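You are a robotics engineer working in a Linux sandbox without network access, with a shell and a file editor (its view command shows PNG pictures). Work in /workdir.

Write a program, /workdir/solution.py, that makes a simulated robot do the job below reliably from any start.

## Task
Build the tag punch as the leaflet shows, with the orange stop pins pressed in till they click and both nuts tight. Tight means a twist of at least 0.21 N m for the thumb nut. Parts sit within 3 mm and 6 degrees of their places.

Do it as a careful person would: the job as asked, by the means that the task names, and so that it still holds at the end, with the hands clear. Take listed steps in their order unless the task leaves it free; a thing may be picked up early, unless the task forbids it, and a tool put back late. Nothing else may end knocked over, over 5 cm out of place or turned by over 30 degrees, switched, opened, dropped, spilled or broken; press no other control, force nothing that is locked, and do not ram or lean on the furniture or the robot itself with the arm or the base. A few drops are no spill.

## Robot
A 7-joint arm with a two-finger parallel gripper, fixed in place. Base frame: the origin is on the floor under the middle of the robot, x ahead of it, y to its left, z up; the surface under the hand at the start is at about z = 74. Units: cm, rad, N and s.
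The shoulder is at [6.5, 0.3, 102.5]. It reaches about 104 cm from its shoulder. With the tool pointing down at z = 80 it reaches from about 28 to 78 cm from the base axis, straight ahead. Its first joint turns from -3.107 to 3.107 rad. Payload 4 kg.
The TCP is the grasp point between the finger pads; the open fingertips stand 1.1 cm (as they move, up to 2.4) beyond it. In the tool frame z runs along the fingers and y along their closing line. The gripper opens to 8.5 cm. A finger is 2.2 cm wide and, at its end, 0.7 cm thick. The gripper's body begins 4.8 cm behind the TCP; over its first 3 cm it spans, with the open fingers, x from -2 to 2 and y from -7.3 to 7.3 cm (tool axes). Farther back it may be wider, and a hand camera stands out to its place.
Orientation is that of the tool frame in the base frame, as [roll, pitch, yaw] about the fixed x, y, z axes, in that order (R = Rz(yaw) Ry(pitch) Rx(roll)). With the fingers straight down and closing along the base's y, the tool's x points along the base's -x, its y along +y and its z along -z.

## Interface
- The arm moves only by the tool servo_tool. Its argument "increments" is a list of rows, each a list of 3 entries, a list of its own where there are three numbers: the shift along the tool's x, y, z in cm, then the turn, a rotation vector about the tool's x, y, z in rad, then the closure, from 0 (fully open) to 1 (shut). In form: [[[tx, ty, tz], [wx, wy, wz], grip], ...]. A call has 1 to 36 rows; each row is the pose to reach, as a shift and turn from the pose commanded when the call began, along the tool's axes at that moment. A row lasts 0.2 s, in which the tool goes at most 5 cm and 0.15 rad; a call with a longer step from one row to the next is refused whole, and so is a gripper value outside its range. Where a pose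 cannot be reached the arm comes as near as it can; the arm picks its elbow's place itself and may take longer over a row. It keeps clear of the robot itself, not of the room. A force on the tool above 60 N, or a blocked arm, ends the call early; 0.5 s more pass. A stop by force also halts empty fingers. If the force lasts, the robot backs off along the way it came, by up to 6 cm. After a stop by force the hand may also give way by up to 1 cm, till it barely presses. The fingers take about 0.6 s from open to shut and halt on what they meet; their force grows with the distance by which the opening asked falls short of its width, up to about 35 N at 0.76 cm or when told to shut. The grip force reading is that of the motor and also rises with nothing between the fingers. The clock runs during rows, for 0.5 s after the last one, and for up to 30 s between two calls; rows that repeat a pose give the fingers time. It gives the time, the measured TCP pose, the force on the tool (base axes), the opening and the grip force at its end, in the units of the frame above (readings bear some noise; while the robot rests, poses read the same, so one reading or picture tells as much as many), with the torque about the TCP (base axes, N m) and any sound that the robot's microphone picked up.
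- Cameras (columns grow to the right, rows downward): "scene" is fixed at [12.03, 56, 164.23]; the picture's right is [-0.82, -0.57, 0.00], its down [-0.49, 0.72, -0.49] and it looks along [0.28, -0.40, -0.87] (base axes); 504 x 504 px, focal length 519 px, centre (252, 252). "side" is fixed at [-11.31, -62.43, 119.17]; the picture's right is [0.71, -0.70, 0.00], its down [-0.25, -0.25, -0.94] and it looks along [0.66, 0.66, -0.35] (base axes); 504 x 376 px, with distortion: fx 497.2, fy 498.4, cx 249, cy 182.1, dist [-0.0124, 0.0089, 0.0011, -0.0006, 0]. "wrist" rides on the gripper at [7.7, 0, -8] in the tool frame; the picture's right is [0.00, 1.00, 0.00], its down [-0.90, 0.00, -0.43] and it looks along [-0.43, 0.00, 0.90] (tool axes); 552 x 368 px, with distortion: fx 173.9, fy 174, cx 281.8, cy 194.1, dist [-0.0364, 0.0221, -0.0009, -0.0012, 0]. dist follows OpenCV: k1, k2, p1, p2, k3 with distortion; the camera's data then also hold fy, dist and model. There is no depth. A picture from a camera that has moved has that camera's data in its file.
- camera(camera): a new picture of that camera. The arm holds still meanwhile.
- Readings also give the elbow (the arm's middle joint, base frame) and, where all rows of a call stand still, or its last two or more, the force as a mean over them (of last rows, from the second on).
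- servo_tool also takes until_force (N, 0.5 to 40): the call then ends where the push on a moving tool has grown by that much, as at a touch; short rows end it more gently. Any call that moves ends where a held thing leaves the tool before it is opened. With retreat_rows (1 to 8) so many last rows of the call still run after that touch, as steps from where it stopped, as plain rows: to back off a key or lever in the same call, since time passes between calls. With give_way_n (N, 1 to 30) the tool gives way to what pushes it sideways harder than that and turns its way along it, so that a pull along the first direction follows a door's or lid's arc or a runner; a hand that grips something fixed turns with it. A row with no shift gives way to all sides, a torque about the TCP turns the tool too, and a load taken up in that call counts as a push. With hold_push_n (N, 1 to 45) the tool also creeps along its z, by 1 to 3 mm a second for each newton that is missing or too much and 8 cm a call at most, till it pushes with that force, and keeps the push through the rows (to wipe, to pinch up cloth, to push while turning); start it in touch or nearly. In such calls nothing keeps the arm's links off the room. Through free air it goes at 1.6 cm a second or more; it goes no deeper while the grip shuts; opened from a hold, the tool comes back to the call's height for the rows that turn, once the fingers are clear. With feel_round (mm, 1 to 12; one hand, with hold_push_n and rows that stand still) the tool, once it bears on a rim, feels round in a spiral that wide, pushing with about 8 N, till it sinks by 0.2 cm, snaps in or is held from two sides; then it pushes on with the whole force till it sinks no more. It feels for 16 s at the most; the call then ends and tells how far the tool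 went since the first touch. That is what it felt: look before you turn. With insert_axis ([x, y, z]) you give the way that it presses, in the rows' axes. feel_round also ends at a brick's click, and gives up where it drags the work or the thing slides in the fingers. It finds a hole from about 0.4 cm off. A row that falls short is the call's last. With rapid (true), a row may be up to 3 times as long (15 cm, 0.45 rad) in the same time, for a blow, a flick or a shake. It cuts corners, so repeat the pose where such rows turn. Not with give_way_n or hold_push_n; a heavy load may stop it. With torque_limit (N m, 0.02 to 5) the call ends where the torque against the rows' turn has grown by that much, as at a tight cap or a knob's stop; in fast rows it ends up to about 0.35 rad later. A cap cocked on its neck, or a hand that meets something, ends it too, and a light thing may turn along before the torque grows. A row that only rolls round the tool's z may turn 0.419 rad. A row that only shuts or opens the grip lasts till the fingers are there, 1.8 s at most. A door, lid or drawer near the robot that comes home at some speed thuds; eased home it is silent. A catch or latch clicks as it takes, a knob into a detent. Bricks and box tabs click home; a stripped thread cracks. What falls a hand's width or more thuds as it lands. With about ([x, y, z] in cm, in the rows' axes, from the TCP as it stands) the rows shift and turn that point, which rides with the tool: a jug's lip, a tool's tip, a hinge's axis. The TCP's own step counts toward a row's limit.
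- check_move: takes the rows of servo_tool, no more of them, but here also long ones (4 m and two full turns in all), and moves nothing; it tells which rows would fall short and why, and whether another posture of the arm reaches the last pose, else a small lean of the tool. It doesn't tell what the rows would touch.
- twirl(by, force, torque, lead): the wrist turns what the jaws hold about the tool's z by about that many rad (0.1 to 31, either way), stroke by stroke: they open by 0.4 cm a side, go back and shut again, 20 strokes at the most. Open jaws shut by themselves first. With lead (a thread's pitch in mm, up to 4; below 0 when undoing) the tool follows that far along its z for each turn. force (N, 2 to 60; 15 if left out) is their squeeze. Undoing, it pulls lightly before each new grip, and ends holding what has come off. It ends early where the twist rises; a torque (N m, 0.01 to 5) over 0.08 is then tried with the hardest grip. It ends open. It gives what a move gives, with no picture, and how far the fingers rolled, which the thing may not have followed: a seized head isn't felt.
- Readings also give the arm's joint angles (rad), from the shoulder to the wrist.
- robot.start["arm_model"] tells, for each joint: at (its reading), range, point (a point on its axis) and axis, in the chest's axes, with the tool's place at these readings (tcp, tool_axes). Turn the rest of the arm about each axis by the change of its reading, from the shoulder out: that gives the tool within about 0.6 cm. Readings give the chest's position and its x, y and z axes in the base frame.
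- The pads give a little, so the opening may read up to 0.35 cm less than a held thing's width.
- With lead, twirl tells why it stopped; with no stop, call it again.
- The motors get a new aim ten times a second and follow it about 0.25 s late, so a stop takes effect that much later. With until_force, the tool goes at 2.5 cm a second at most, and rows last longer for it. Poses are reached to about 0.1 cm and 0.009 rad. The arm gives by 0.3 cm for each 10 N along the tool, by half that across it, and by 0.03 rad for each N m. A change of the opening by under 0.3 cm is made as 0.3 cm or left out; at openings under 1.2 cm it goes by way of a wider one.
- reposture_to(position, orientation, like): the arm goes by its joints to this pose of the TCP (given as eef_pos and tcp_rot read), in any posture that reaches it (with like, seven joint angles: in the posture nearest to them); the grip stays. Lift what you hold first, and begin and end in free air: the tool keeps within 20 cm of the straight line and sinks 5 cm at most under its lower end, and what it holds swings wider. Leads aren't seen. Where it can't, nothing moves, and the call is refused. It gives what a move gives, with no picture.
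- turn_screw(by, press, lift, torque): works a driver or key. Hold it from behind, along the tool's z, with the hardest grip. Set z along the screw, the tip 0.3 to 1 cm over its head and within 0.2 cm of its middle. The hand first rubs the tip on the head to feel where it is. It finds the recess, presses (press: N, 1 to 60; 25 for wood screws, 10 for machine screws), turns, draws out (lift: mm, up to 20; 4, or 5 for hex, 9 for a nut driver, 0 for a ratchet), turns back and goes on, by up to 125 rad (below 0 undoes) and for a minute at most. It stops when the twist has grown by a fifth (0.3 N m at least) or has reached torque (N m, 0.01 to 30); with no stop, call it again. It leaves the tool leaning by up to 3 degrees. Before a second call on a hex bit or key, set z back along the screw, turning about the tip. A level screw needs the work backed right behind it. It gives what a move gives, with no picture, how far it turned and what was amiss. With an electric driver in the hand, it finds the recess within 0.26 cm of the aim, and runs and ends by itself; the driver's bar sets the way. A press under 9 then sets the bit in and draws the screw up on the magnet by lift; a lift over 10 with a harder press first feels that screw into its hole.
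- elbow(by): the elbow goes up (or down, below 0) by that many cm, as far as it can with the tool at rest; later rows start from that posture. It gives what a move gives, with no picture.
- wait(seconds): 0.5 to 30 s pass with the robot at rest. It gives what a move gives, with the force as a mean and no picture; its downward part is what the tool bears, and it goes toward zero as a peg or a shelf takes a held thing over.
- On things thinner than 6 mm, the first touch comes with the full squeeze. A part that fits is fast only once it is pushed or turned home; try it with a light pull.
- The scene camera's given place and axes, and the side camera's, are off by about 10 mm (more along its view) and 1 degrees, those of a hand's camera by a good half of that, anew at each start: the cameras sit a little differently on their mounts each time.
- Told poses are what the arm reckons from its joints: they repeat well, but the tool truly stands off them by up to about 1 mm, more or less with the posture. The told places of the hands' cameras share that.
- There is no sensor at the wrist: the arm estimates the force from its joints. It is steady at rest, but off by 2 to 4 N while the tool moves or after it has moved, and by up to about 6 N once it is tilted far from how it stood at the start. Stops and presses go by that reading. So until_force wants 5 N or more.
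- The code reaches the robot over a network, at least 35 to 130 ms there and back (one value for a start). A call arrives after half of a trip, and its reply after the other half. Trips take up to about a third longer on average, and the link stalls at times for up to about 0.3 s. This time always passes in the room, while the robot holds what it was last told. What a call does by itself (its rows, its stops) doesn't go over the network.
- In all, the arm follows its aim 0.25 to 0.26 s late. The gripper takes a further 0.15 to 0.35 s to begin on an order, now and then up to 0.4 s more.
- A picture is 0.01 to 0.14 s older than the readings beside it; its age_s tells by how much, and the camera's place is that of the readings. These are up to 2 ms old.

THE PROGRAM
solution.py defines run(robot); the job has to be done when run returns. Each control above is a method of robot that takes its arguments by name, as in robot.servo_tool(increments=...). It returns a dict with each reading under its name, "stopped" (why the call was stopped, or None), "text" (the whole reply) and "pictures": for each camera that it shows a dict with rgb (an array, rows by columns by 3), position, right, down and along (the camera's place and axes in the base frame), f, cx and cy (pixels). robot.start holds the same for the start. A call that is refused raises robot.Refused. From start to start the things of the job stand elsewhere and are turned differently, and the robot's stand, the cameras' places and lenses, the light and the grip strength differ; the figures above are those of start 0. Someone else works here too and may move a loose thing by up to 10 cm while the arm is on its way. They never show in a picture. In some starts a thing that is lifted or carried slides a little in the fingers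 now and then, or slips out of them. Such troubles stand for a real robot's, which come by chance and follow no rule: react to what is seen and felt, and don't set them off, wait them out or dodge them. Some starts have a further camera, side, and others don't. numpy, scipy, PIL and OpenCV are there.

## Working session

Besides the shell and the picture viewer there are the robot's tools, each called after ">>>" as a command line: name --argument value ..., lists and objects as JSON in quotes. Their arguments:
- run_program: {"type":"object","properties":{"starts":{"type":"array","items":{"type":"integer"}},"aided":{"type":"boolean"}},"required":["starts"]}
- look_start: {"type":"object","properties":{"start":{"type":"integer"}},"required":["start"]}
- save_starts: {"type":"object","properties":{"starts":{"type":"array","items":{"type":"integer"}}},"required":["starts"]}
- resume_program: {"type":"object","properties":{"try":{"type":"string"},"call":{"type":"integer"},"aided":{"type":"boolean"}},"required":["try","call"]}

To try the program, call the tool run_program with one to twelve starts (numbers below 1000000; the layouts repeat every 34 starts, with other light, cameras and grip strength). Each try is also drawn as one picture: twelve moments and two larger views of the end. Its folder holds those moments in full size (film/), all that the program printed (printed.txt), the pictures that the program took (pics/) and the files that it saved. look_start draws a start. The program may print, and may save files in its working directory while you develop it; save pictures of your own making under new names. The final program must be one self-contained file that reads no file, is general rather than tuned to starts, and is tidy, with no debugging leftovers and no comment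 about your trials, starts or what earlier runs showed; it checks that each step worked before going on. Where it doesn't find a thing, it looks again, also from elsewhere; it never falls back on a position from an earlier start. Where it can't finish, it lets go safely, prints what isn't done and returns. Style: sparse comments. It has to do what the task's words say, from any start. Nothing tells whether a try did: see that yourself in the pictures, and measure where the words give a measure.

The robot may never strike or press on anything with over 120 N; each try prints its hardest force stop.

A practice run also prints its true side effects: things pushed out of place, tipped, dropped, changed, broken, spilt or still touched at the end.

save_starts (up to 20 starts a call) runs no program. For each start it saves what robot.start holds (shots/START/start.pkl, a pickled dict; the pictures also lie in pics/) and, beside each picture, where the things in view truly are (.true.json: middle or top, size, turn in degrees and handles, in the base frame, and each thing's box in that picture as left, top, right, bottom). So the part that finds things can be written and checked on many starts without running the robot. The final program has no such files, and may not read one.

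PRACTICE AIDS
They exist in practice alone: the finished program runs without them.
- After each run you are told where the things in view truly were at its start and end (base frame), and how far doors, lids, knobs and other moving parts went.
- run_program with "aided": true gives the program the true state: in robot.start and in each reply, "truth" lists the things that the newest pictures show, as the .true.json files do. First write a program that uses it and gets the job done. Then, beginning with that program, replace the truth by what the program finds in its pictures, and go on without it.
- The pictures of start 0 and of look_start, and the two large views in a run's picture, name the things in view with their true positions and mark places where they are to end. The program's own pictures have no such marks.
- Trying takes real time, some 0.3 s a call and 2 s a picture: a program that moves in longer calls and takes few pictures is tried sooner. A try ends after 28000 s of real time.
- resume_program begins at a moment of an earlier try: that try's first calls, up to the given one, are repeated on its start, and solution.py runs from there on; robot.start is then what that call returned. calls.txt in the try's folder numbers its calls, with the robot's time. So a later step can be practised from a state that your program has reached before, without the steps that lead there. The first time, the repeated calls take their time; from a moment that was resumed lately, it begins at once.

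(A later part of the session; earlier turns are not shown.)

```bash
cd /workdir && wc -l src/*.py && cat src/60_job.py
```

```text
  189 src/10_geometry.py
  174 src/15_parts.py
  167 src/20_arm.py
  174 src/30_vision.py
  158 src/40_plan.py
  300 src/45_bench.py
   32 src/50_room.py
  189 src/55_grips.py
  503 src/60_job.py
 1886 total


# ---------------------------------------------------------------- the job

class Job:
    def __init__(self, robot):
        self.robot = robot
        self.arm = Arm(robot)
        self.camera = Camera(robot, self.arm)
        self.bench = Bench()
        self.planner = Planner(self.arm, self.bench)
        self.todo = list(SEATS)
        self.held = None
        self.doubt = None  # the kind of part that was last not where it should be, and where that was
        self.misses = []  # the places of such doubts since a part was last fitted
        self.rolled = {}  # how far each nut has been turned
        self.views = []  # the last survey's pictures, till a part is taken
        self.surveys = 0

    # ---- getting about

    def load(self, hand=Pose()):
        return [solid.placed(hand) for solid in self.held.solids] if self.held else []

    def safe_height(self, hand):
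        """The height of the TCP at which fingers and load pass over the studs."""
        return TABLE + STUD_TOP + 1.5 + hand.p[2] - lowest(self.load() + finger_solids(0), hand)

    def travel(self, goal):
        arm, obstacles = self.arm, self.bench.obstacles()
        for extra in (0, 5, 10, 15, 20):
            up, down = (arm.shaft(pose, self.safe_height(pose) + extra) for pose in (arm.aim, goal))
            arc = arm.arc(up[-1], down[-1])
            if obstacles.least_room(arc, arm.opening, self.load(), 1.0) >= 1.0:
                break
        arrived = arm.run(up + up[-1:] + arc + down[::-1])
        self.check_hold()
        if not arrived:
            raise Setback("the arm stopped on its way", goal)

    def shift_to(self, goal):
        """Goes straight to a pose close by, or else over the top."""
        arm = self.arm
        hands = between(arm.aim, goal, 1.0)
        if (len(hands) < 13 and abs(arm.twist(goal) - arm.joints[6]) < 2
                and self.bench.obstacles().least_room(hands, arm.opening, enough=AMPLE) >= AMPLE):
            arm.move(goal)
        else:
            self.travel(goal)

    def rise(self, z):
        self.arm.run(self.arm.shaft(self.arm.aim, z))

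    def straighten(self):
        """Takes the arm back to its elbow-up posture if it has strayed from it."""
        arm = self.arm
        if arm.joints[1] > -0.1 and abs(arm.joints[2]) < 0.8 and abs(arm.joints[4]) < 2.2 and abs(arm.joints[6]) < 2.95:
            return
        note("unwind", arm.joints)  #D
        self.rise(110)
        azimuth = arm.polar(arm.aim.p)[0]
        for azimuth, radius in ((azimuth, 42), (azimuth, 50), (0.3, 42), (0.3, 50)):
            try:
                return arm.unwind(Pose(arm.point(azimuth, radius, 110), hand_axes(azimuth)))
            except self.robot.Refused:
                continue

    # ---- looking about

    def survey(self):
        """Sweeps the table with the hand camera, each time from somewhat other places; gives close pictures of the base."""
        arm = self.arm
        self.rise(108)
        self.straighten()
        azimuths = np.radians([-45, -12, 21, 54, 87]) + (0, 0.2, -0.15)[self.surveys % 3]
        if arm.polar(arm.aim.p)[0] > 0.4:
            azimuths = azimuths[::-1]
        self.surveys += 1
        self.views = []
        for radius, lean, sweep in ((42, 0, azimuths), (56, 0.45, azimuths[::-1])):
            for azimuth in sweep:
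                arm.run(arm.arc(arm.aim, Pose(arm.point(azimuth, radius, 108), hand_axes(azimuth, lean))))
                self.views.append(self.camera.look())
        first = self.bench.base is None
        self.bench.lay_out(self.views)
        # Close pictures of the base from several sides also settle how the camera sits on the hand.
        close = self.look_round(self.bench.base.middle, 16.5)
        self.bench.refit_base(self.views + close, calibrate=first)
        note("mount", self.camera.mount.p, turn_of(self.camera.mount.R))  #D
        return close

    def look_round(self, place, height):
        """Pictures of a place from four sides."""
        arm, obstacles, views = self.arm, self.bench.obstacles(), []
        for twist in np.copysign(1, arm.joints[6]) * np.array([2.2, 0.75, -0.75, -2.2]) + (0.3, 0, -0.3)[self.surveys % 3]:
            heading = arm.polar(place)[0] + twist
            hands = [arm.drawn_in(Pose((*place[:2], TABLE + z), hand_axes(heading)).moved(-2 * flat(heading)))
                     for z in (height, 16.5, 24)]
            hand = next((hand for hand in hands if arm.reaches(hand) and obstacles.room(hand, arm.opening) > 1.5), None)
            if hand:
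                self.shift_to(hand)
                views.append(self.camera.look())
        return views

    def missed(self, thing):
        """How often a part has been sought in vain just here: it may be something else that looks alike."""
        return sum(np.linalg.norm(thing.middle - place) < 1.5 for place in self.misses)

    def round_up(self, kind):
        """Searches for the parts of a kind if one has gone astray or none is known."""
        bench, near = self.bench, self.bench.base.middle
        wanted = sum(seat.kind is kind for seat in self.todo)

        def known():
            return [thing for thing in bench.loose if thing.kind is kind]

        def lacking():
            return sum(self.missed(thing) < 2 for thing in known()) < wanted

        places = []
        if self.doubt and self.doubt[0] is kind:
            near = self.doubt[1]
            places = sorted((thing.middle for thing in known()), key=lambda place: apart(place, near)) + [near]
            bench.loose = [thing for thing in bench.loose if thing.kind is not kind]
        self.doubt = None
        if not known() and not self.views:
            self.recover()
        if known():
            return
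        self.arm.jaws(8.5)
        visited = []
        for place in places + bench.leads(kind, self.views, near):
            if lacking() and len(visited) < 8 and all(apart(place, other) > 4 for other in visited):
                visited.append(place)
                note("\n  search at", place.round(1), "#%d" % len(_tape))  #D
                views = self.look_round(place, 9)
                while len(views) > 1 and lacking() and bench.make_out(kind, views, place):
                    pass
        if not known():
            self.doubt = kind, near
            raise Setback(f"a {kind.name} is nowhere to be seen")

    # ---- taking a part

    def fetch(self, seat):
        """Takes a part for this seat. If it lies awkwardly, it or its neighbour is first moved elsewhere."""
        kind = seat.kind
        for _ in range(5):
            self.round_up(kind)
            self.straighten()
            things = sorted((thing for thing in self.bench.loose if thing.kind is kind),
                            key=lambda thing: 30 * self.missed(thing) + apart(thing.middle, self.bench.base.middle))
            for thing in things:
                grip = self.planner.to_seat(thing, seat)
                if grip:
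                    return self.take(thing, grip)
            if not (any(map(self.put_aside, things + self.bench.crowding(things))) or self.drag(things[0])):
                break
        self.doubt = kind, things[0].middle
        raise Setback(f"no {kind.name} lies where the fingers can take it")

    def put_aside(self, thing):
        """Moves a part to a bare place, if there is a grip for that."""
        grip = self.planner.to_table(thing, False) or (thing.fallen and self.planner.to_table(thing, True))
        if grip:
            self.take(thing, grip)
            self.set_down(grip.hold)
        return bool(grip)

    def drag(self, thing):
        """Draws a part out of a corner with the shut fingertips, if there is room for that."""
        arm, way = self.arm, self.planner.way_out(thing)
        if way:
            hand, shift = way
            note("\n  drag", thing.middle.round(1), shift.round(1), "tilt %.1f" % hand.tilt, end=" ")  #D
            self.doubt = thing.kind, thing.middle + shift / 2
            arm.jaws(0)
            self.travel(hand.raised(4))
            arm.move(hand.raised(1.2), step=1)
            self.touch_down(hand.p[2] - 0.5)
            arm.ease(arm.aim.moved(shift), limit=6)
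            arm.line(arm.aim.raised(3), step=0.8)
            self.withdraw()
        return bool(way)

    def take(self, thing, grip):
        arm, kind, width = self.arm, thing.kind, thing.kind.across(grip.hold)
        self.doubt, views = (kind, thing.middle), []

        def look_again():
            views.append(self.camera.look())
            if not self.bench.refit(thing, views):
                raise Setback(f"the {kind.name} is not where it was seen")

        note("at", thing.pose.p.round(1), "lean %.1f/%.1f along %.1f gap %.2f twist %.1f" % (grip.hand(thing.pose).tilt, np.arcsin(grip.hold.R[0, 2]), grip.hold.inverse().at((0, 0, finger_reach(kind.width)))[0], (grip.opening - width) / 2, arm.twist(grip.hand(thing.pose))), end=" ")  #D
        arm.jaws(grip.opening)
        self.travel(arm.drawn_in(grip.hand(thing.pose).raised(9)))
        look_again()
        closing = grip.hand(thing.pose).R[:, 1]
        off = (1.2 + (kind.width if thing.fallen else kind.height - kind.grip)) * unit(UP - closing * closing[2])
        arm.move(grip.hand(thing.pose).moved(off), step=1.5)
        look_again()
        grasp = grip.hand(thing.pose)
        arm.move(grasp.moved(off))
        if not arm.ease(grasp):
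            if np.linalg.norm(arm.pose.p - grasp.p) > 0.3:
                raise Setback(f"the fingers met something on the way to the {kind.name}", grasp)
            arm.line(arm.aim.raised(0.1))
        self.bench.refit(thing, views + [self.camera.look()] * 2)
        arm.jaws(width - kind.squeeze)
        if not -0.6 < arm.opening - width < 0.25:
            arm.jaws(grip.opening)
            raise Setback(f"the fingers did not get the {kind.name}", grasp)
        x, _, z = arm.pose.local(thing.middle)
        self.held = Thing(kind, Pose((x, grip.hold.at(kind.centre)[1], z), grip.hold.R) * Pose(-kind.centre))
        self.bench.loose.remove(thing)
        self.doubt, self.views = None, []
        note("open", arm.opening, "held", (self.held.pose.p - grip.hold.p).round(2))  #D
        holes = self.bench.posts_through(thing)
        if holes:
            self.draw_off(np.mean(holes, 0))
        arm.line(arm.aim.raised(4), step=0.6)
        self.check_hold()

    def draw_off(self, pivot):
        """Draws the held part off the posts. It is levelled first, since it would jam aslant."""
        arm = self.arm
        axis = (arm.pose * self.held.pose).R[:, 2]
        note("draw off", axis.round(2), end=" ")  #D
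        arm.line(Pose(pivot, turn(np.cross(axis, UP))) * Pose(-pivot) * arm.aim, rest=1, touching=True)
        if not arm.ease(arm.aim.raised(TABLE + STUD_TOP + 1 - pivot[2])):
            raise Setback(f"the {self.held.kind.name} sticks on the posts")

    def check_hold(self):
        arm = self.arm
        if not self.held:
            return
        if arm.reply["stopped"]:
            arm.read(self.robot.wait(seconds=1))
        if arm.opening < self.held.kind.across(self.held.pose) - 0.75 or arm.reply["gripper_force"] < 3:
            kind, self.held = self.held.kind, None
            self.doubt = kind, arm.pose.p
            raise Setback(f"the {kind.name} slipped out of the fingers")

    def measure_hold(self, view):
        """Corrects the held part's pose in the hand; it may have slid or swung between the pads."""
        kind, before = self.held.kind, self.held.pose
        others, expected = self.bench.screens(view.hand.p), view.hand * before
        pose, support = fit(kind, expected, [view], [0.15, 0.15, 0.005, 0.02, 0.02, 0.02], others, pivot=kind.centre)
        slack = [0.04, 0.1, 0.3, 0.02, 0.1, 0.02]
        slid = max((fit(kind, guess, [view], slack, others, reaches, kind.centre) for guess, reaches in
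                    ((align(kind, expected, [view], (0, 0, 0.9), others), (2, 1.5, 1.5)), (expected, WIDE))),
                   key=lambda entry: entry[1])
        note("hold[%.2f %s %s | %.2f %s %.2f]" % (support, expected.local(pose.p).round(2), turn_of(expected.R.T @ pose.R).round(3), slid[1], expected.local(slid[0].p).round(2), turn_of(expected.R.T @ slid[0].R)[1]), end=" ")  #D
        if slid[1] > max(support + 0.2, 0.6):
            pose = slid[0]
            note("SLID", end=" ")  #D
        elif kind.round and not (kind is PUNCH and angle_between(pose, expected) > 0.03):
            pose = Pose(pose.p, expected.R)
        self.held.pose = view.hand.inverse() * pose
        snap(view, kind, view.hand * self.held.pose, others)  #D

    def set_down(self, hold):
        """Sets the held part down on a bare place, upright if the hold allows."""
        arm, kind = self.arm, self.held.kind
        pose = (self.planner.way_down(kind, hold, arm.pose.p)
                or (kind.round and self.planner.way_down(kind, hold, arm.pose.p, lying=True)))
        if not pose:
            raise Setback(f"there is no place to set the {kind.name} down")
        note("\n  set down at", pose.p.round(1), "tilt %.1f twist %.1f" % (pose.tilt, arm.twist(pose * self.held.pose.inverse())), end=" ")  #D
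        self.travel((pose * self.held.pose.inverse()).raised(4))
        if pose.tilt < 0.1:
            self.measure_hold(self.camera.look())
        hand = pose * self.held.pose.inverse()
        arm.move(hand.raised(1.2), step=1)
        self.touch_down(hand.p[2] - 1)
        self.release()
        if pose.tilt < 0.1:
            self.bench.loose.append(Thing(kind, pose))
        else:
            place = pose.at(kind.centre)
            arm.jaws(8.5)
            if not self.bench.make_out(kind, self.look_round(place, 9), place):
                self.doubt = kind, place

    def touch_down(self, floor):
        """Lowers the hand till it bears lightly on something, at most to the height floor."""
        arm = self.arm
        idle = arm.force[2]
        arm.ease(arm.aim.raised(min(floor + 1.4 - arm.aim.p[2], -0.1)))
        while arm.force[2] - idle < 4.5 and arm.aim.p[2] > floor:
            if not arm.line(arm.aim.raised(-0.15), touching=True):
                break
        note("down %.2f F%s" % (arm.pose.p[2] - floor - 1, arm.force.round()))  #D
        self.check_hold()

    def release(self):
        arm = self.arm
        arm.relax()
        arm.jaws(self.held.kind.across(self.held.pose) + 0.8)
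        self.held = None
        arm.move(arm.aim.raised(2.5), step=0.8)

    # ---- fitting it

    def place(self, seat):
        arm, bench, kind = self.arm, self.bench, seat.kind
        arm.clicked = False
        spin = self.planner.way_in(seat, self.held.pose, kind.width + 0.8)
        if spin is None:
            raise Setback(f"there is no room to bring the {kind.name} in")

        def hand(z):
            return bench.base.pose * seat.pose(z, spin) * self.held.pose.inverse()

        note("  spin %.2f twist %.1f" % (spin, arm.twist(hand(0))), end=" ")  #D
        over = seat.gates[0] + 3.5 if seat.gates[0] == BASE_TOP else STUD_TOP + 1.5
        ready = hand(over)
        if seat.gates[0] > BASE_TOP:
            obstacles, side = bench.obstacles(), bench.base.pose.R[:, 1]
            sides = sorted((side, -side), key=lambda way: way @ ready.R[:, 0])
            ready = next((pose for pose in (ready.moved(7 * way) for way in sides)
                          if arm.reaches(pose) and obstacles.room(pose, arm.opening, self.load()) > 1.0), ready)
        self.travel(arm.drawn_in(ready))
        view = self.camera.look()
        self.measure_hold(view)
        bench.refit_base([view], self.load(view.hand))
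        arm.move(arm.drawn_in(hand(over)))
        arm.move(hand(seat.gates[0] + 0.6), step=1.2, rest=1)
        if seat.gates[0] == BASE_TOP:
            view = self.camera.look()
            bench.refit_base([view], self.load(view.hand))
        stops = [gate + 0.3 for gate in seat.gates[1:]] + [seat.z + seat.drop]
        for gate, stop in zip(seat.gates, stops):
            self.thread(seat, hand, gate, stop)
        self.release()
        if not bench.filled(seat, [self.camera.look()]):
            self.doubt = kind, arm.pose.p
            raise Setback(f"the {kind.name} is not seen in its seat")

    def thread(self, seat, hand, gate, stop):
        """Pecks about till the held part passes the height gate, then lowers it to stop."""
        arm, kind = self.arm, seat.kind

        def depth():
            return gate - self.bench.base.pose.local((arm.pose * self.held.pose).p)[2]

        for k in range(12):
            offset = 0.6 * seat.catch * np.sqrt(k) * flat(2.4 * k)
            arm.line(hand(gate + 0.3).moved(offset), step=0.3, rest=1)
            arm.line(hand(gate - 0.3).moved(offset), step=0.15, touching=True)
            if kind is PIN:
                arm.press(hand(gate).p + offset, min(24, 0.6 * arm.reply["gripper_force"]), hand(stop).p[2])
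            self.check_hold()
            note("(%.1f %.1f %.1f F%.0f)" % (*(10 * (hand(gate) * self.held.pose).local((arm.pose * self.held.pose).p)), arm.force[2]), end="")  #D
            if kind is PIN:
                if arm.clicked or depth() > 0.22:
                    return
            elif depth() > 0.13:
                arrived = arm.ease(hand(stop).moved(offset), limit=10, step=0.3 if gate - stop < 1.5 else 0.5)
                note("->%.2f F%s" % (gate - depth(), arm.force.round()), end=" ")  #D
                if arrived or (depth() > 0.6 and gate == seat.gates[-1] and kind is not BUTTON):
                    return
                if depth() > 0.6:
                    break
            arm.line(hand(gate + 0.3).moved(offset), step=0.3, touching=True)
        raise Setback(f"the {kind.name} did not go in")

    def over_seat(self, seat, z, opening):
        """The upright hand with its fingertips at the height z over a seat."""
        hold = Pose((z - seat.z - seat.drop + finger_reach(opening)) * UP, hand_axes(0)).inverse()
        spin = self.planner.way_in(seat, hold, opening + 0.8)
        if spin is None:
            raise Setback(f"there is no room over the {seat.kind.name}")
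        return self.bench.base.pose * seat.pose(seat.z + seat.drop, spin) * hold.inverse()

    def finish(self, seat):
        """Books a part that is seen in its seat; a pin that has not clicked yet is pressed home first."""
        if seat.kind is PIN and not self.arm.clicked:
            self.press_home(seat)
        self.doubt, self.arm.clicked = None, False
        self.todo.remove(seat)
        self.bench.fitted.append(Thing(seat.kind, seat.pose(seat.z)))

    def press_home(self, seat):
        """Presses a pin with the shut fingertips till it clicks."""
        arm = self.arm
        home = self.over_seat(seat, seat.z + PIN.height, 0)
        arm.move(arm.aim.raised(1))
        arm.jaws(0)
        self.shift_to(home.raised(1.5))
        for _ in range(3):
            arm.move(home.raised(0.8), step=0.4, rest=1)
            arm.press(home.p, 51, home.p[2] - 0.3)
            done = arm.clicked or arm.pose.p[2] < home.p[2] + 0.12
            arm.line(home.raised(2), step=0.5)
            if done:
                return
        raise Setback("the stop pin did not click")

    # ---- the nuts

    def turn_nut(self, seat):
        """Gives a nut up to two turns; tells whether it was tight already."""
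        arm, rolled = self.arm, self.rolled.get(seat, 0.0)
        self.straighten()
        arm.jaws(NUT.width + 1.0)
        z = max(NUT_TIGHT, seat.z - rolled * LEAD / (2 * np.pi))
        self.shift_to(self.over_seat(seat, z + NUT.grip, NUT.width).raised(2.5))
        view = self.camera.look()
        self.bench.refit_base([view])
        seen = self.bench.sighted(seat, [view], z)
        grasp = self.over_seat(seat, z + NUT.grip, NUT.width)
        arm.move(grasp.raised(2.5), rest=1)
        if not arm.ease(grasp):
            raise Setback("the fingers met something on the way to the thumb nut", grasp)
        turned, tight = arm.twirl(12)
        self.rolled[seat] = rolled + turned
        note("twirl(%.1f z%.2f %s)" % (rolled + turned, arm.pose.p[2] - grasp.p[2] + z, arm.reply["stopped"]), np.round(arm.joints, 1))  #D
        if tight and rolled + turned < 22 and seen and seen > NUT_TIGHT + 0.3:
            self.rolled[seat] = max(0.0, rolled + turned - arm.twirl(-4)[0])
            tight = False
        arm.jaws(NUT.width + 1.0)
        arm.move(arm.aim.raised(3.5), step=0.8)
        return tight and turned < 1.5

    def tighten(self):
        """Turns the nuts by turns, so that the head plate stays level, till neither gives any more."""
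        firm = 0
        for seat in SEATS[-2:] * 9:
            firm = firm + 1 if self.turn_nut(seat) else 0
            if firm == 2:
                return
        raise Setback("the thumb nuts do not come tight")

    # ---- keeping on

    def withdraw(self):
        """Lifts the hand clear. A part that sticks on the way is left where it is."""
        arm = self.arm
        arm.aim = arm.pose
        top = self.safe_height(arm.pose)
        if self.held and apart(arm.pose.p, self.bench.base.middle) < 12 and arm.pose.p[2] < top - 1:
            if not arm.ease(arm.aim.raised(top - 1 - arm.aim.p[2]), limit=12) and arm.pose.p[2] < top - 2:
                self.doubt = self.held.kind, arm.pose.p
                self.release()
        self.rise(top)
        self.check_hold()

    def recover(self):
        """Gets the hand clear and finds everything anew. A part that got away may have dropped into its seat."""
        self.withdraw()
        if self.held:
            self.straighten()
            self.set_down(self.held.pose)
        close, self.arm.clicked = self.survey(), False
        if self.doubt:
            for seat in [seat for seat in self.todo if seat.kind is self.doubt[0]]:
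                if self.bench.filled(seat, close):
                    self.finish(seat)
        self.bench.take_stock(self.views, [seat.kind for seat in self.todo])

    def build(self):
        """Fits the parts in order and tightens the nuts; gives what is not done."""
        troubled, failures = True, 0
        while failures < 10:
            try:
                if troubled:
                    note("\nrecover t%.0f #%d" % (self.arm.reply["t"], len(_tape)), end=" ")  #D
                    self.recover()
                    troubled = False
                note("\n%s t%.0f #%d" % (self.todo[0].kind.name if self.todo else "tighten", self.arm.reply["t"], len(_tape)), end=" ")  #D
                if not self.todo:
                    self.tighten()
                    return []
                seat = self.todo[0]
                self.fetch(seat)
                self.place(seat)
                self.finish(seat)
                failures, self.misses, self.planner.shunned = 0, [], []
            except (Setback, self.robot.Refused) as setback:
                print(f"Setback: {setback}.")
                note("\n  SETBACK #%d" % len(_tape), setback, extra(self.arm.reply))  #D
                troubled, failures = True, failures + (1 if self.todo else 3)
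                self.misses += [self.doubt[1]] if self.doubt else []
                self.planner.shunned += filter(None, [getattr(setback, "hand", None)])
        return [seat.kind.name for seat in self.todo] + ["tightening the nuts"]

    def leave(self):
        try:
            if self.held:
                self.touch_down(TABLE)
                self.release()
        except Setback as setback:
            print(f"Setback: {setback}.")
        self.rise(104)


def run(robot):
    job = Job(robot)
    undone = job.build()
    job.leave()
    print("Not done: " + ", ".join(undone) if undone else "The tag punch is built.")
```

```bash
cd /workdir && cat src/20_arm.py src/15_parts.py
```

```text
# ---------------------------------------------------------------- the arm

class Arm:
    """Moves the tool in base coordinates and keeps the arm in its elbow-up posture."""
    UPPER, FORE, HAND = 42.08, 31.43, 30.95
    MOST_TWIST = 2.75

    def __init__(self, robot):
        self.robot = robot
        self.shoulder = np.array(robot.start["chest position"]) + [*robot.start["arm_model"]["point"][0][:2], 0]
        self.clicked = False
        self.read(robot.start)
        self.aim = self.pose
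        self.closure = float(np.clip(1 - self.opening / 8.5, 0, 1))

    def read(self, reply):
        self.reply = reply
        self.pose = Pose(reply["eef_pos"], Rotation.from_euler("xyz", reply["tcp_rot"]).as_matrix())
        self.opening = reply["opening"]
        self.force = np.array(reply["wrist_force"])
        self.joints = reply["joint angles"]
        self.clicked |= any(line.startswith("heard") and ("snap" in line or "click" in line)
                            for line in reply["text"].lower().splitlines())

    def polar(self, p):
        d = np.asarray(p)[:2] - self.shoulder[:2]
        return float(np.arctan2(d[1], d[0])), float(np.hypot(*d))

    def point(self, azimuth, radius, z):
        return np.array([*(self.shoulder + radius * flat(azimuth))[:2], z])

    def twist(self, pose):
        return wrap(pose.yaw - self.polar(pose.p)[0])

    def stretch(self, pose):
        return float(np.linalg.norm(pose.p - self.HAND * pose.R[:, 2] - self.shoulder))

    def reaches(self, pose):
        if not (25.2 < self.stretch(pose) < 72.3 and abs(self.twist(pose)) < self.MOST_TWIST - min(pose.tilt, 0.7)):
            return False
        if pose.tilt < 0.35:
            return True
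        roll, bend, twist = self.posture(pose)[4:]
        return abs(roll) < 1.9 and 0.25 < bend < 1.9 and abs(twist) < 2.6

    def drawn_in(self, pose):
        """The pose, shifted toward or away from the shoulder till the arm reaches it."""
        outward = flat(self.polar(pose.p)[0])
        for _ in range(80):
            stretch = self.stretch(pose)
            if 25.2 < stretch < 72.3:
                break
            pose = pose.moved(outward * (0.5 if stretch < 50 else -0.5))
        return pose

    def posture(self, pose):
        """The joint angles for a pose, with the elbow right above the line from shoulder to wrist."""
        wrist = pose.p - self.HAND * pose.R[:, 2]
        azimuth, radius = self.polar(wrist)
        d = np.clip(self.stretch(pose), 24.5, 73.4)
        elbow = np.arccos((d * d - self.UPPER ** 2 - self.FORE ** 2) / (2 * self.UPPER * self.FORE))
        shoulder = np.arctan2(radius, wrist[2] - self.shoulder[2]) - np.arcsin(self.FORE * np.sin(elbow) / d)
        hand = turn([0, -shoulder - elbow, 0]) @ turn(-azimuth * UP) @ pose.R
        return [azimuth, shoulder, 0.0, elbow, -np.arctan2(hand[1, 2], hand[0, 2]),
                np.arccos(np.clip(hand[2, 2], -1, 1)), np.arctan2(hand[2, 1], hand[2, 0])]

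    def unwind(self, pose):
        self.read(self.robot.reposture_to(position=pose.p.tolist(), like=[float(q) for q in self.posture(pose)],
                                          orientation=Rotation.from_matrix(pose.R).as_euler("xyz").tolist()))
        self.aim = pose

    def follow(self, poses, touching=False, **options):
        """Runs one row per pose; tells whether the last one was reached."""
        while poses:
            rows = []
            for pose in poses[:36]:
                spin = turn_of(self.aim.R.T @ pose.R)
                if np.linalg.norm(spin) > 2.8:
                    break
                rows.append([self.aim.local(pose.p).tolist(), spin.tolist(), self.closure])
            self.read(self.robot.servo_tool(increments=rows, **options))
            self.aim, poses = poses[len(rows) - 1], poses[len(rows):]
            miss, spin = self.pose.p - self.aim.p, turn_of(self.aim.R.T @ self.pose.R)
            if self.reply["stopped"] or "out of reach" in self.reply["text"]:
                self.aim = self.pose
                return False
            if not touching:
                # The commanded pose is not told, so its estimate is drawn toward the measured one.
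                far = np.linalg.norm(miss) > 0.15 or np.linalg.norm(spin) > 0.012
                gain = 1.0 if far else 0.15
                self.aim = Pose(self.aim.p + gain * miss, self.aim.R @ turn(gain * spin))
                if np.linalg.norm(miss) > 1.0 or np.linalg.norm(spin) > 0.05:
                    return False
        return True

    def line(self, goal, step=2.5, rest=0, **options):
        return self.follow(between(self.aim, goal, step) + [goal] * rest, **options)

    def move(self, goal, **options):
        if not self.line(goal, **options):
            raise Setback("the arm stopped short of its aim", goal)

    def ease(self, goal, limit=10, step=0.35):
        """Moves till the goal is reached or something resists; tells which. The force reading can stop it for nothing."""
        start, way = self.aim, unit(goal.p - self.aim.p)
        for _ in range(3):
            before = self.pose
            if not self.line(goal, step, touching=True, until_force=limit):
                self.aim = Pose(start.p + way * ((self.pose.p - start.p) @ way), goal.R)
            if (goal.p - self.pose.p) @ way < 0.15:
                return True
            if np.linalg.norm(self.pose.p - before.p) < 0.15:
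                break
        return False

    def press(self, place, most, floor):
        """Pushes down over place till a click, that force or that height. The arm bends aside under load."""
        idle = self.force
        while not self.clicked and self.force[2] - idle[2] < most and self.pose.p[2] > floor:
            x, y, _ = place - self.pose.p + 0.007 * (self.force - idle)
            if not self.line(self.aim.moved((x, y, -0.25)), step=0.1, touching=True) or self.aim.p[2] < floor - 3.4:
                break
            note("<%.2f %.2f %.2f F%s>" % (*(self.pose.p - place), (self.force - idle).round()), end="")  #D

    def relax(self):
        """Takes the load off whatever the hand bears on."""
        self.line(Pose(self.pose.p, self.aim.R), step=0.5, touching=True)

    def shaft(self, pose, z):
        """Poses from this one up to the height z: straight up as far as the arm reaches, then inward."""
        n = int(np.ceil(max(z - pose.p[2], 0) / 2.5))
        return [pose] + [self.drawn_in(pose.raised((z - pose.p[2]) * k / n)) for k in range(1, n + 1)]

    def arc(self, start, goal):
        """Poses along an arc about the shoulder, the hand turning the way that the last joint allows."""
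        def split(pose):
            return (np.array([*self.polar(pose.p), pose.p[2], self.twist(pose)]),
                    turn_of(hand_axes(pose.yaw).T @ pose.R))
        (a, lean_a), (b, lean_b) = split(start), split(goal)
        a[3] = self.joints[6] + wrap(a[3] - self.joints[6])
        d = b - a
        length = np.linalg.norm([d[0] * max(a[1], b[1]), d[1], d[2]])
        n = int(np.ceil(max(1, length / 3.5, (abs(d[0] + d[3]) + np.linalg.norm(lean_b - lean_a)) / 0.135)))
        poses = []
        for k in np.arange(1, n + 1) / n:
            azimuth, radius, z, twist = a + d * k
            axes = hand_axes(azimuth + twist) @ turn(lean_a + (lean_b - lean_a) * k)
            poses.append(self.drawn_in(Pose(self.point(azimuth, radius, z), axes)))
        return poses

    def run(self, poses):
        rows = []
        for a, b in zip([self.aim] + poses, poses):
            rows += between(a, b, 4.0)
        return self.follow(rows)

    def twirl(self, by):
        """Turns a nut; gives how far, and whether the twist rose to tight."""
        self.read(self.robot.twirl(by=by, force=20, torque=0.3 if by > 0 else 0.45, lead=np.copysign(1.25, by)))
        self.aim = self.pose
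        return abs(self.reply["fingers rolled"]), "torque asked" in (self.reply["stopped"] or "")

    def jaws(self, opening):
        self.closure = float(np.clip(1 - opening / 8.5, 0, 1))
        self.follow([self.aim], touching=True)


# ---------------------------------------------------------------- the parts

def circle(x, y, z, radius):
    a = np.linspace(0, 2 * np.pi, int(14 + 16 * radius), endpoint=False)
    return (np.c_[x + radius * np.cos(a), y + radius * np.sin(a), z + 0 * a], np.c_[-np.sin(a), np.cos(a), 0 * a])


def stroke(a, b):
    a, b = np.array(a, float), np.array(b, float)
    n = int(np.ceil(np.linalg.norm(b - a) / 0.35))
    return a + np.outer((np.arange(n) + 0.5) / n, b - a), np.tile(unit(b - a), (n, 1))


@dataclass(eq=False)
class Kind:
    """A part's shape, from the middle of its underside. The first solid is the one that is gripped."""
    name: str
    colour: str
    solids: list
    holes: list = ()
    plain: bool = False  # top and sides look alike, so that only the outline shows well
    stand: float = 0.0  # height of the rack or block that it is laid out on
    grip: float = 0.15  # height of the fingertips above its underside
    squeeze: float = 9.0
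    slope: float = 0.0

    def __post_init__(self):
        self.body = self.solids[0]
        self.round = self.body.round
        self.width = 2 * self.body.half[1]
        self.centre = self.body.frame.p
        self.height = self.centre[2] + self.body.half[2]
        self.reversible = len(self.solids) == 1
        self.flip = Pose(2 * self.centre, turn([np.pi, 0, 0]))

    def lying(self, yaw=0.0):
        """The pose of a round part on its side, its middle over the origin. A punch leans on its tip."""
        return level(self.width / 2 * UP, yaw) * Pose(R=turn([0, np.pi / 2 - self.slope, 0])) * Pose(-self.centre)

    def across(self, hold):
        """The width between the fingers: a part is held by its sides, or else by its ends."""
        return self.height if abs(hold.R[1, 2]) > 0.7 else self.width

    def edges(self, eye):
        """Points and tangents of the edges that show best from eye, in the part's own frame."""
        side = 1 if eye[2] > self.centre[2] else -1
        face = self.centre[2] + side * self.body.half[2]
        sidelong = self.round and abs(unit(eye - self.centre)[2]) < 0.55
        curves = [circle(x, y, face, radius) for x, y, radius in self.holes if not sidelong]
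        for solid in self.solids:
            (x, y, z), (a, b, c) = solid.frame.p, solid.half
            near, far = z + side * c, z - side * c
            if solid.round:
                toward = np.arctan2(eye[1] - y, eye[0] - x)
                spread = np.arccos(min(1.0, a / max(apart(eye, (x, y)), 1e-6)))
                points, tangents = circle(x, y, near, a)
                facing = (points - (x, y, near)) @ flat(toward) > a * np.cos(spread)
                rim = facing != (side * (eye[2] - near) > 0) if sidelong else slice(None)
                curves.append((points[rim], tangents[rim]))
                if self.plain or c > 3 * a or sidelong:
                    flanks = [np.array([x, y, 0]) + a * flat(toward + s * spread) for s in (-1, 1)]
                    curves += [stroke(p + near * UP, p + far * UP) for p in flanks if spread > 0.5]
                    curves.append((points[facing] + (far - near) * UP, tangents[facing]))
            else:
                corners = np.array([(a, b), (-a, b), (-a, -b), (a, -b), (a, b)]) + (x, y)
                facing = [eye[1] > y + b, eye[0] < x - a, eye[1] < y - b, eye[0] > x + a]
                for p, q, faces in zip(corners, corners[1:], facing):
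                    at = far if self.plain and faces else near
                    curves.append(stroke((*p, at), (*q, at)))
        points, tangents = (np.vstack(part) for part in zip(*curves))
        shown = ~hidden(points, eye, self.solids, -0.03)
        return points[shown], tangents[shown]


POSTS = (-7.8, 7.8)
POCKETS = (-4.2, 0.0, 4.2)
PIN_HOLES = ((-4.0, 3.7), (4.0, 3.7))
BASE_TOP, POST_TOP, NUT_TIGHT, STUD_TOP = 2.2, 9.9, 10.35, 12.15
LEAD = 0.125


def ring(name, colour, radius, height, bore, **more):
    return Kind(name, colour, [drum(radius, 0, height)], [(0, 0, bore)], **more)


def plate(name, colour, height, bore=None, **more):
    holes = [(x, 0, 0.64) for x in POSTS] + [(x, 0, bore) for x in POCKETS if bore]
    return Kind(name, colour, [box((-9.7, 9.7), (-2, 2), (0, height))], holes, stand=1.2, **more)


BASE = Kind("base", "other", [box((-10, 10), (-4.0, 5.2), (0, BASE_TOP))]
            + [drum(0.6, BASE_TOP, POST_TOP - 0.25, x) for x in POSTS]
            + [drum(0.29, STUD_TOP - 0.1, STUD_TOP, x) for x in POSTS],
            [(x, 0, 0.84) for x in POCKETS] + [(x, y, 0.33) for x, y in PIN_HOLES])
STUDS = [drum(0.4, POST_TOP - 0.25, STUD_TOP, x) for x in POSTS]
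BUTTON = Kind("die button", "black", [drum(0.79, 0.03, 1.76)], [(0, 0, 0.37)], plain=True, grip=0.75)
COLLAR = ring("spacer collar", "yellow", 1.17, 0.8, 0.67, grip=0.12)
SPRING = Kind("rubber spring", "red", [drum(1.38, 0.15, 2.3)], [(0, 0, 0.62)], plain=True, grip=0.5, squeeze=0.65)
WASHER = ring("washer", "grey", 1.17, 0.4, 0.46, stand=1.1, grip=-0.25)
NUT = ring("thumb nut", "yellow", 1.46, 1.5, 0.47, grip=0.3)
PIN = Kind("stop pin", "orange", [drum(0.69, 0.8, 2.6), drum(0.28, 0, 0.8)], plain=True, stand=3.6, grip=1.25)
SHANK = Kind("stop pin's shank", "grey", [drum(0.15, 0, 0.8)])
PUNCH = Kind("hole punch", "grey", [drum(0.62, 3.9, 4.75), drum(0.25, 0, 3.9)], grip=3.95, slope=0.097)
# On its side the polished punch mirrors the table, so that only its upper part shows.
GLINT = Kind("hole punch", "grey", [drum(0.46, 3.9, 4.75), drum(0.18, 0, 3.9)])
DIE_PLATE = plate("die plate", "grey", 0.8, 0.86)
STRIPPER = plate("stripper plate", "yellow", 0.8, 0.36)
PUNCH_PLATE = plate("punch plate", "black", 0.8, 0.32, plain=True)
HEAD_PLATE = plate("head plate", "blue", 1.2, grip=0.3)
BLOCK = Kind("pin block", "timber", [box((-11.1, 11.1), (-2.2, 2.2), (0, 4.4))])
STAND = Kind("washer stand", "timber", [box((-5, 5), (-1, 1), (0, 0.4))]
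             + [box((x - 0.7, x + 0.7), (-1.8, 1.8), (0, 1.1)) for x in (-3, 3)])
HOLDERS = {PIN: BLOCK, WASHER: STAND}
NESTS = {BLOCK: (-9, -4.5, 0, 4.5, 9), STAND: (-3, 3)}
LEAFLET = Kind("leaflet", "white", [box((-21, 21), (0, 29.7), (-0.3, 0))])


@dataclass(eq=False)
class Thing:
    kind: Kind
    pose: Pose
    views: tuple = ()  # the close pictures in which it was made out, if it had to be searched for

    @property
    def solids(self):
        return [solid.placed(self.pose) for solid in self.kind.solids]

    @property
    def middle(self):
        return self.pose.at(self.kind.centre)

    @property
    def fallen(self):
        return self.kind.round and self.pose.R[2, 2] < 0.999

    @property
    def faint(self):
        return self.kind is PUNCH and self.pose.tilt > 1

    @property
    def rolling(self):
        """Whether it lies on its side on the bare table, its x axis pointing down."""
        return self.pose.R[2, 0] < -0.99 and abs(self.middle[2] - TABLE - self.kind.width / 2) < 0.04


@dataclass(eq=False)
class Seat:
    """A part's place in the base's frame."""
    kind: Kind
    x: float
    y: float
    z: float
    gates: tuple  # heights at which it may catch on its way down
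    catch: float  # how far off it may be and still go in
    drop: float = 0.0  # the last of the way, where the fingers cannot follow

    def pose(self, z, spin=0.0):
        return level((self.x, self.y, z), spin)


ON_POSTS = (STUD_TOP, POST_TOP)
SEATS = [*[Seat(BUTTON, x, 0, 1.2, (BASE_TOP,), 0.05, 0.42) for x in POCKETS],
         *[Seat(PIN, x, y, 1.4, (BASE_TOP,), 0.09) for x, y in PIN_HOLES],
         Seat(DIE_PLATE, 0, 0, 2.2, (*ON_POSTS, 3.0), 0.08),
         *[Seat(COLLAR, x, 0, 3.0, ON_POSTS, 0.1, 2.1) for x in POSTS],
         Seat(STRIPPER, 0, 0, 3.8, ON_POSTS, 0.08),
         *[Seat(SPRING, x, 0, 4.6, ON_POSTS, 0.1, 0.15) for x in POSTS],
         Seat(PUNCH_PLATE, 0, 0, 7.0, ON_POSTS, 0.08),
         *[Seat(PUNCH, x, 0, 4.0, (7.8, 4.6), 0.08, 0.1) for x in POCKETS],
         Seat(HEAD_PLATE, 0, 0, 8.8, ON_POSTS, 0.08),
         *[Seat(WASHER, x, 0, 10.0, (STUD_TOP,), 0.1, 0.45) for x in POSTS],
         *[Seat(NUT, x, 0, 11.07, (STUD_TOP,), 0.1) for x in POSTS]]
```

```bash
cd /workdir && cat t73.py; cat lg2.py; grep -h "SETBACK" runs/0{2[5-9],3*}_start*/log.txt | sed 's/#[0-9]* //' | awk '{$1="";print}' | cut -c1-60 | sed 's/ \[.*//' | sort | uniq -c | sort -rn | head -40
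```

```text
import re,glob,numpy as np
rows=[]
for f in sorted(glob.glob('runs/02[4-9]_*/log.txt')+glob.glob('runs/0[3-9][0-9]_*/log.txt')):
    for l in open(f):
        if l.startswith('  spin') and '<' in l:
            first=l.split('>(')[0]+'>'
            p=[(float(z),float(F.split()[-1])) for z,F in re.findall(r'<\S+ \S+ (\S+) F\[(.*?)\]>',first)]
            pre=len(re.findall(r'<\S+ \S+ (\S+) F',first.split('snap')[0]))
            q=p[:pre]; z8=next((z for z,F in q if F>=8),q[-1][0] if q else None)
            rows.append((z8 if z8 is not None else -9,f[5:-8],'snap' in first,' '.join('%.2f/%.0f'%e for e in p),l.count('>('),'snap' in l))
for r in sorted(rows,reverse=True)[:28]: print(*r)
print(len(rows),np.percentile([r[0] for r in rows],[5,25,50,75,95]))
import re,sys
def brief(run,pat):
    t=open(f'/workdir/runs/{run}/log.txt').read()
    out=[]
    for b in re.split(r'\n(?=[a-z ]+ t\d+ #\d+ )',t):
        if not re.search(pat,b[:30]): continue
        if not re.search('SETBACK|set down|search',b): continue
        L=[l for l in b.split('\n') if l.strip() and not (l.startswith('   made out') and (l.endswith('False') or float(re.search(r'-> (-?[\d.]+)',l)[1])<.45))]
        L=[re.sub(r'leads .*','leads',l) for l in L]
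        out.append('\n'.join(l[:420] for l in L))
    return '\n'.join(out)
if __name__=='__main__':
    for r in sys.argv[2:]: print('=====',r); print(brief(r,sys.argv[1]))
     31  the hole punch slipped out of the fingers
     20  the stop pin slipped out of the fingers
     18  a stop pin is nowhere to be seen
     15  the arm stopped on its way
     12  the die button slipped out of the fingers
     12  a hole punch is nowhere to be seen
     11  no washer lies where the fingers can take it
     10  the hole punch is not where it was seen
      8  the washer slipped out of the fingers
      8  the rubber spring slipped out of the fingers
      8  the fingers did not get the washer
      8  the base is not to be seen
      8  no stripper plate lies where the fingers can take it
      8  no rubber spring lies where the fingers can take it
      8  let go on the posts
      7  there is no place to set the hole punch down
      7  the thumb nut slipped out of the fingers
      7  the stripper plate slipped out of the fingers
      7  the arm stopped short of its aim
      6  the washer is not seen in its seat
      6  the die button is not where it was seen
      5  the die plate slipped out of the fingers
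      4  the fingers did not get the stop pin
      3  the thumb nut is not seen in its seat
      3  the stop pin is not where it was seen
      3  the spacer collar slipped out of the fingers
      3  the punch plate slipped out of the fingers
      3  the hole punch did not go in
      3  the head plate slipped out of the fingers
      3  the fingers did not get the hole punch
      3  no stop pin lies where the fingers can take it
      2  the fingers met something on the way to the hole punch
      2  the fingers met something on the way to the head plate
      2  no hole punch lies where the fingers can take it
      1  the thumb nut is not where it was seen
      1  the stop pin is not seen in its seat
      1  the stop pin did not go in
      1  the spacer collar is not where it was seen
      1  the spacer collar is not seen in its seat
      1  the rubber spring is not seen in its seat
```

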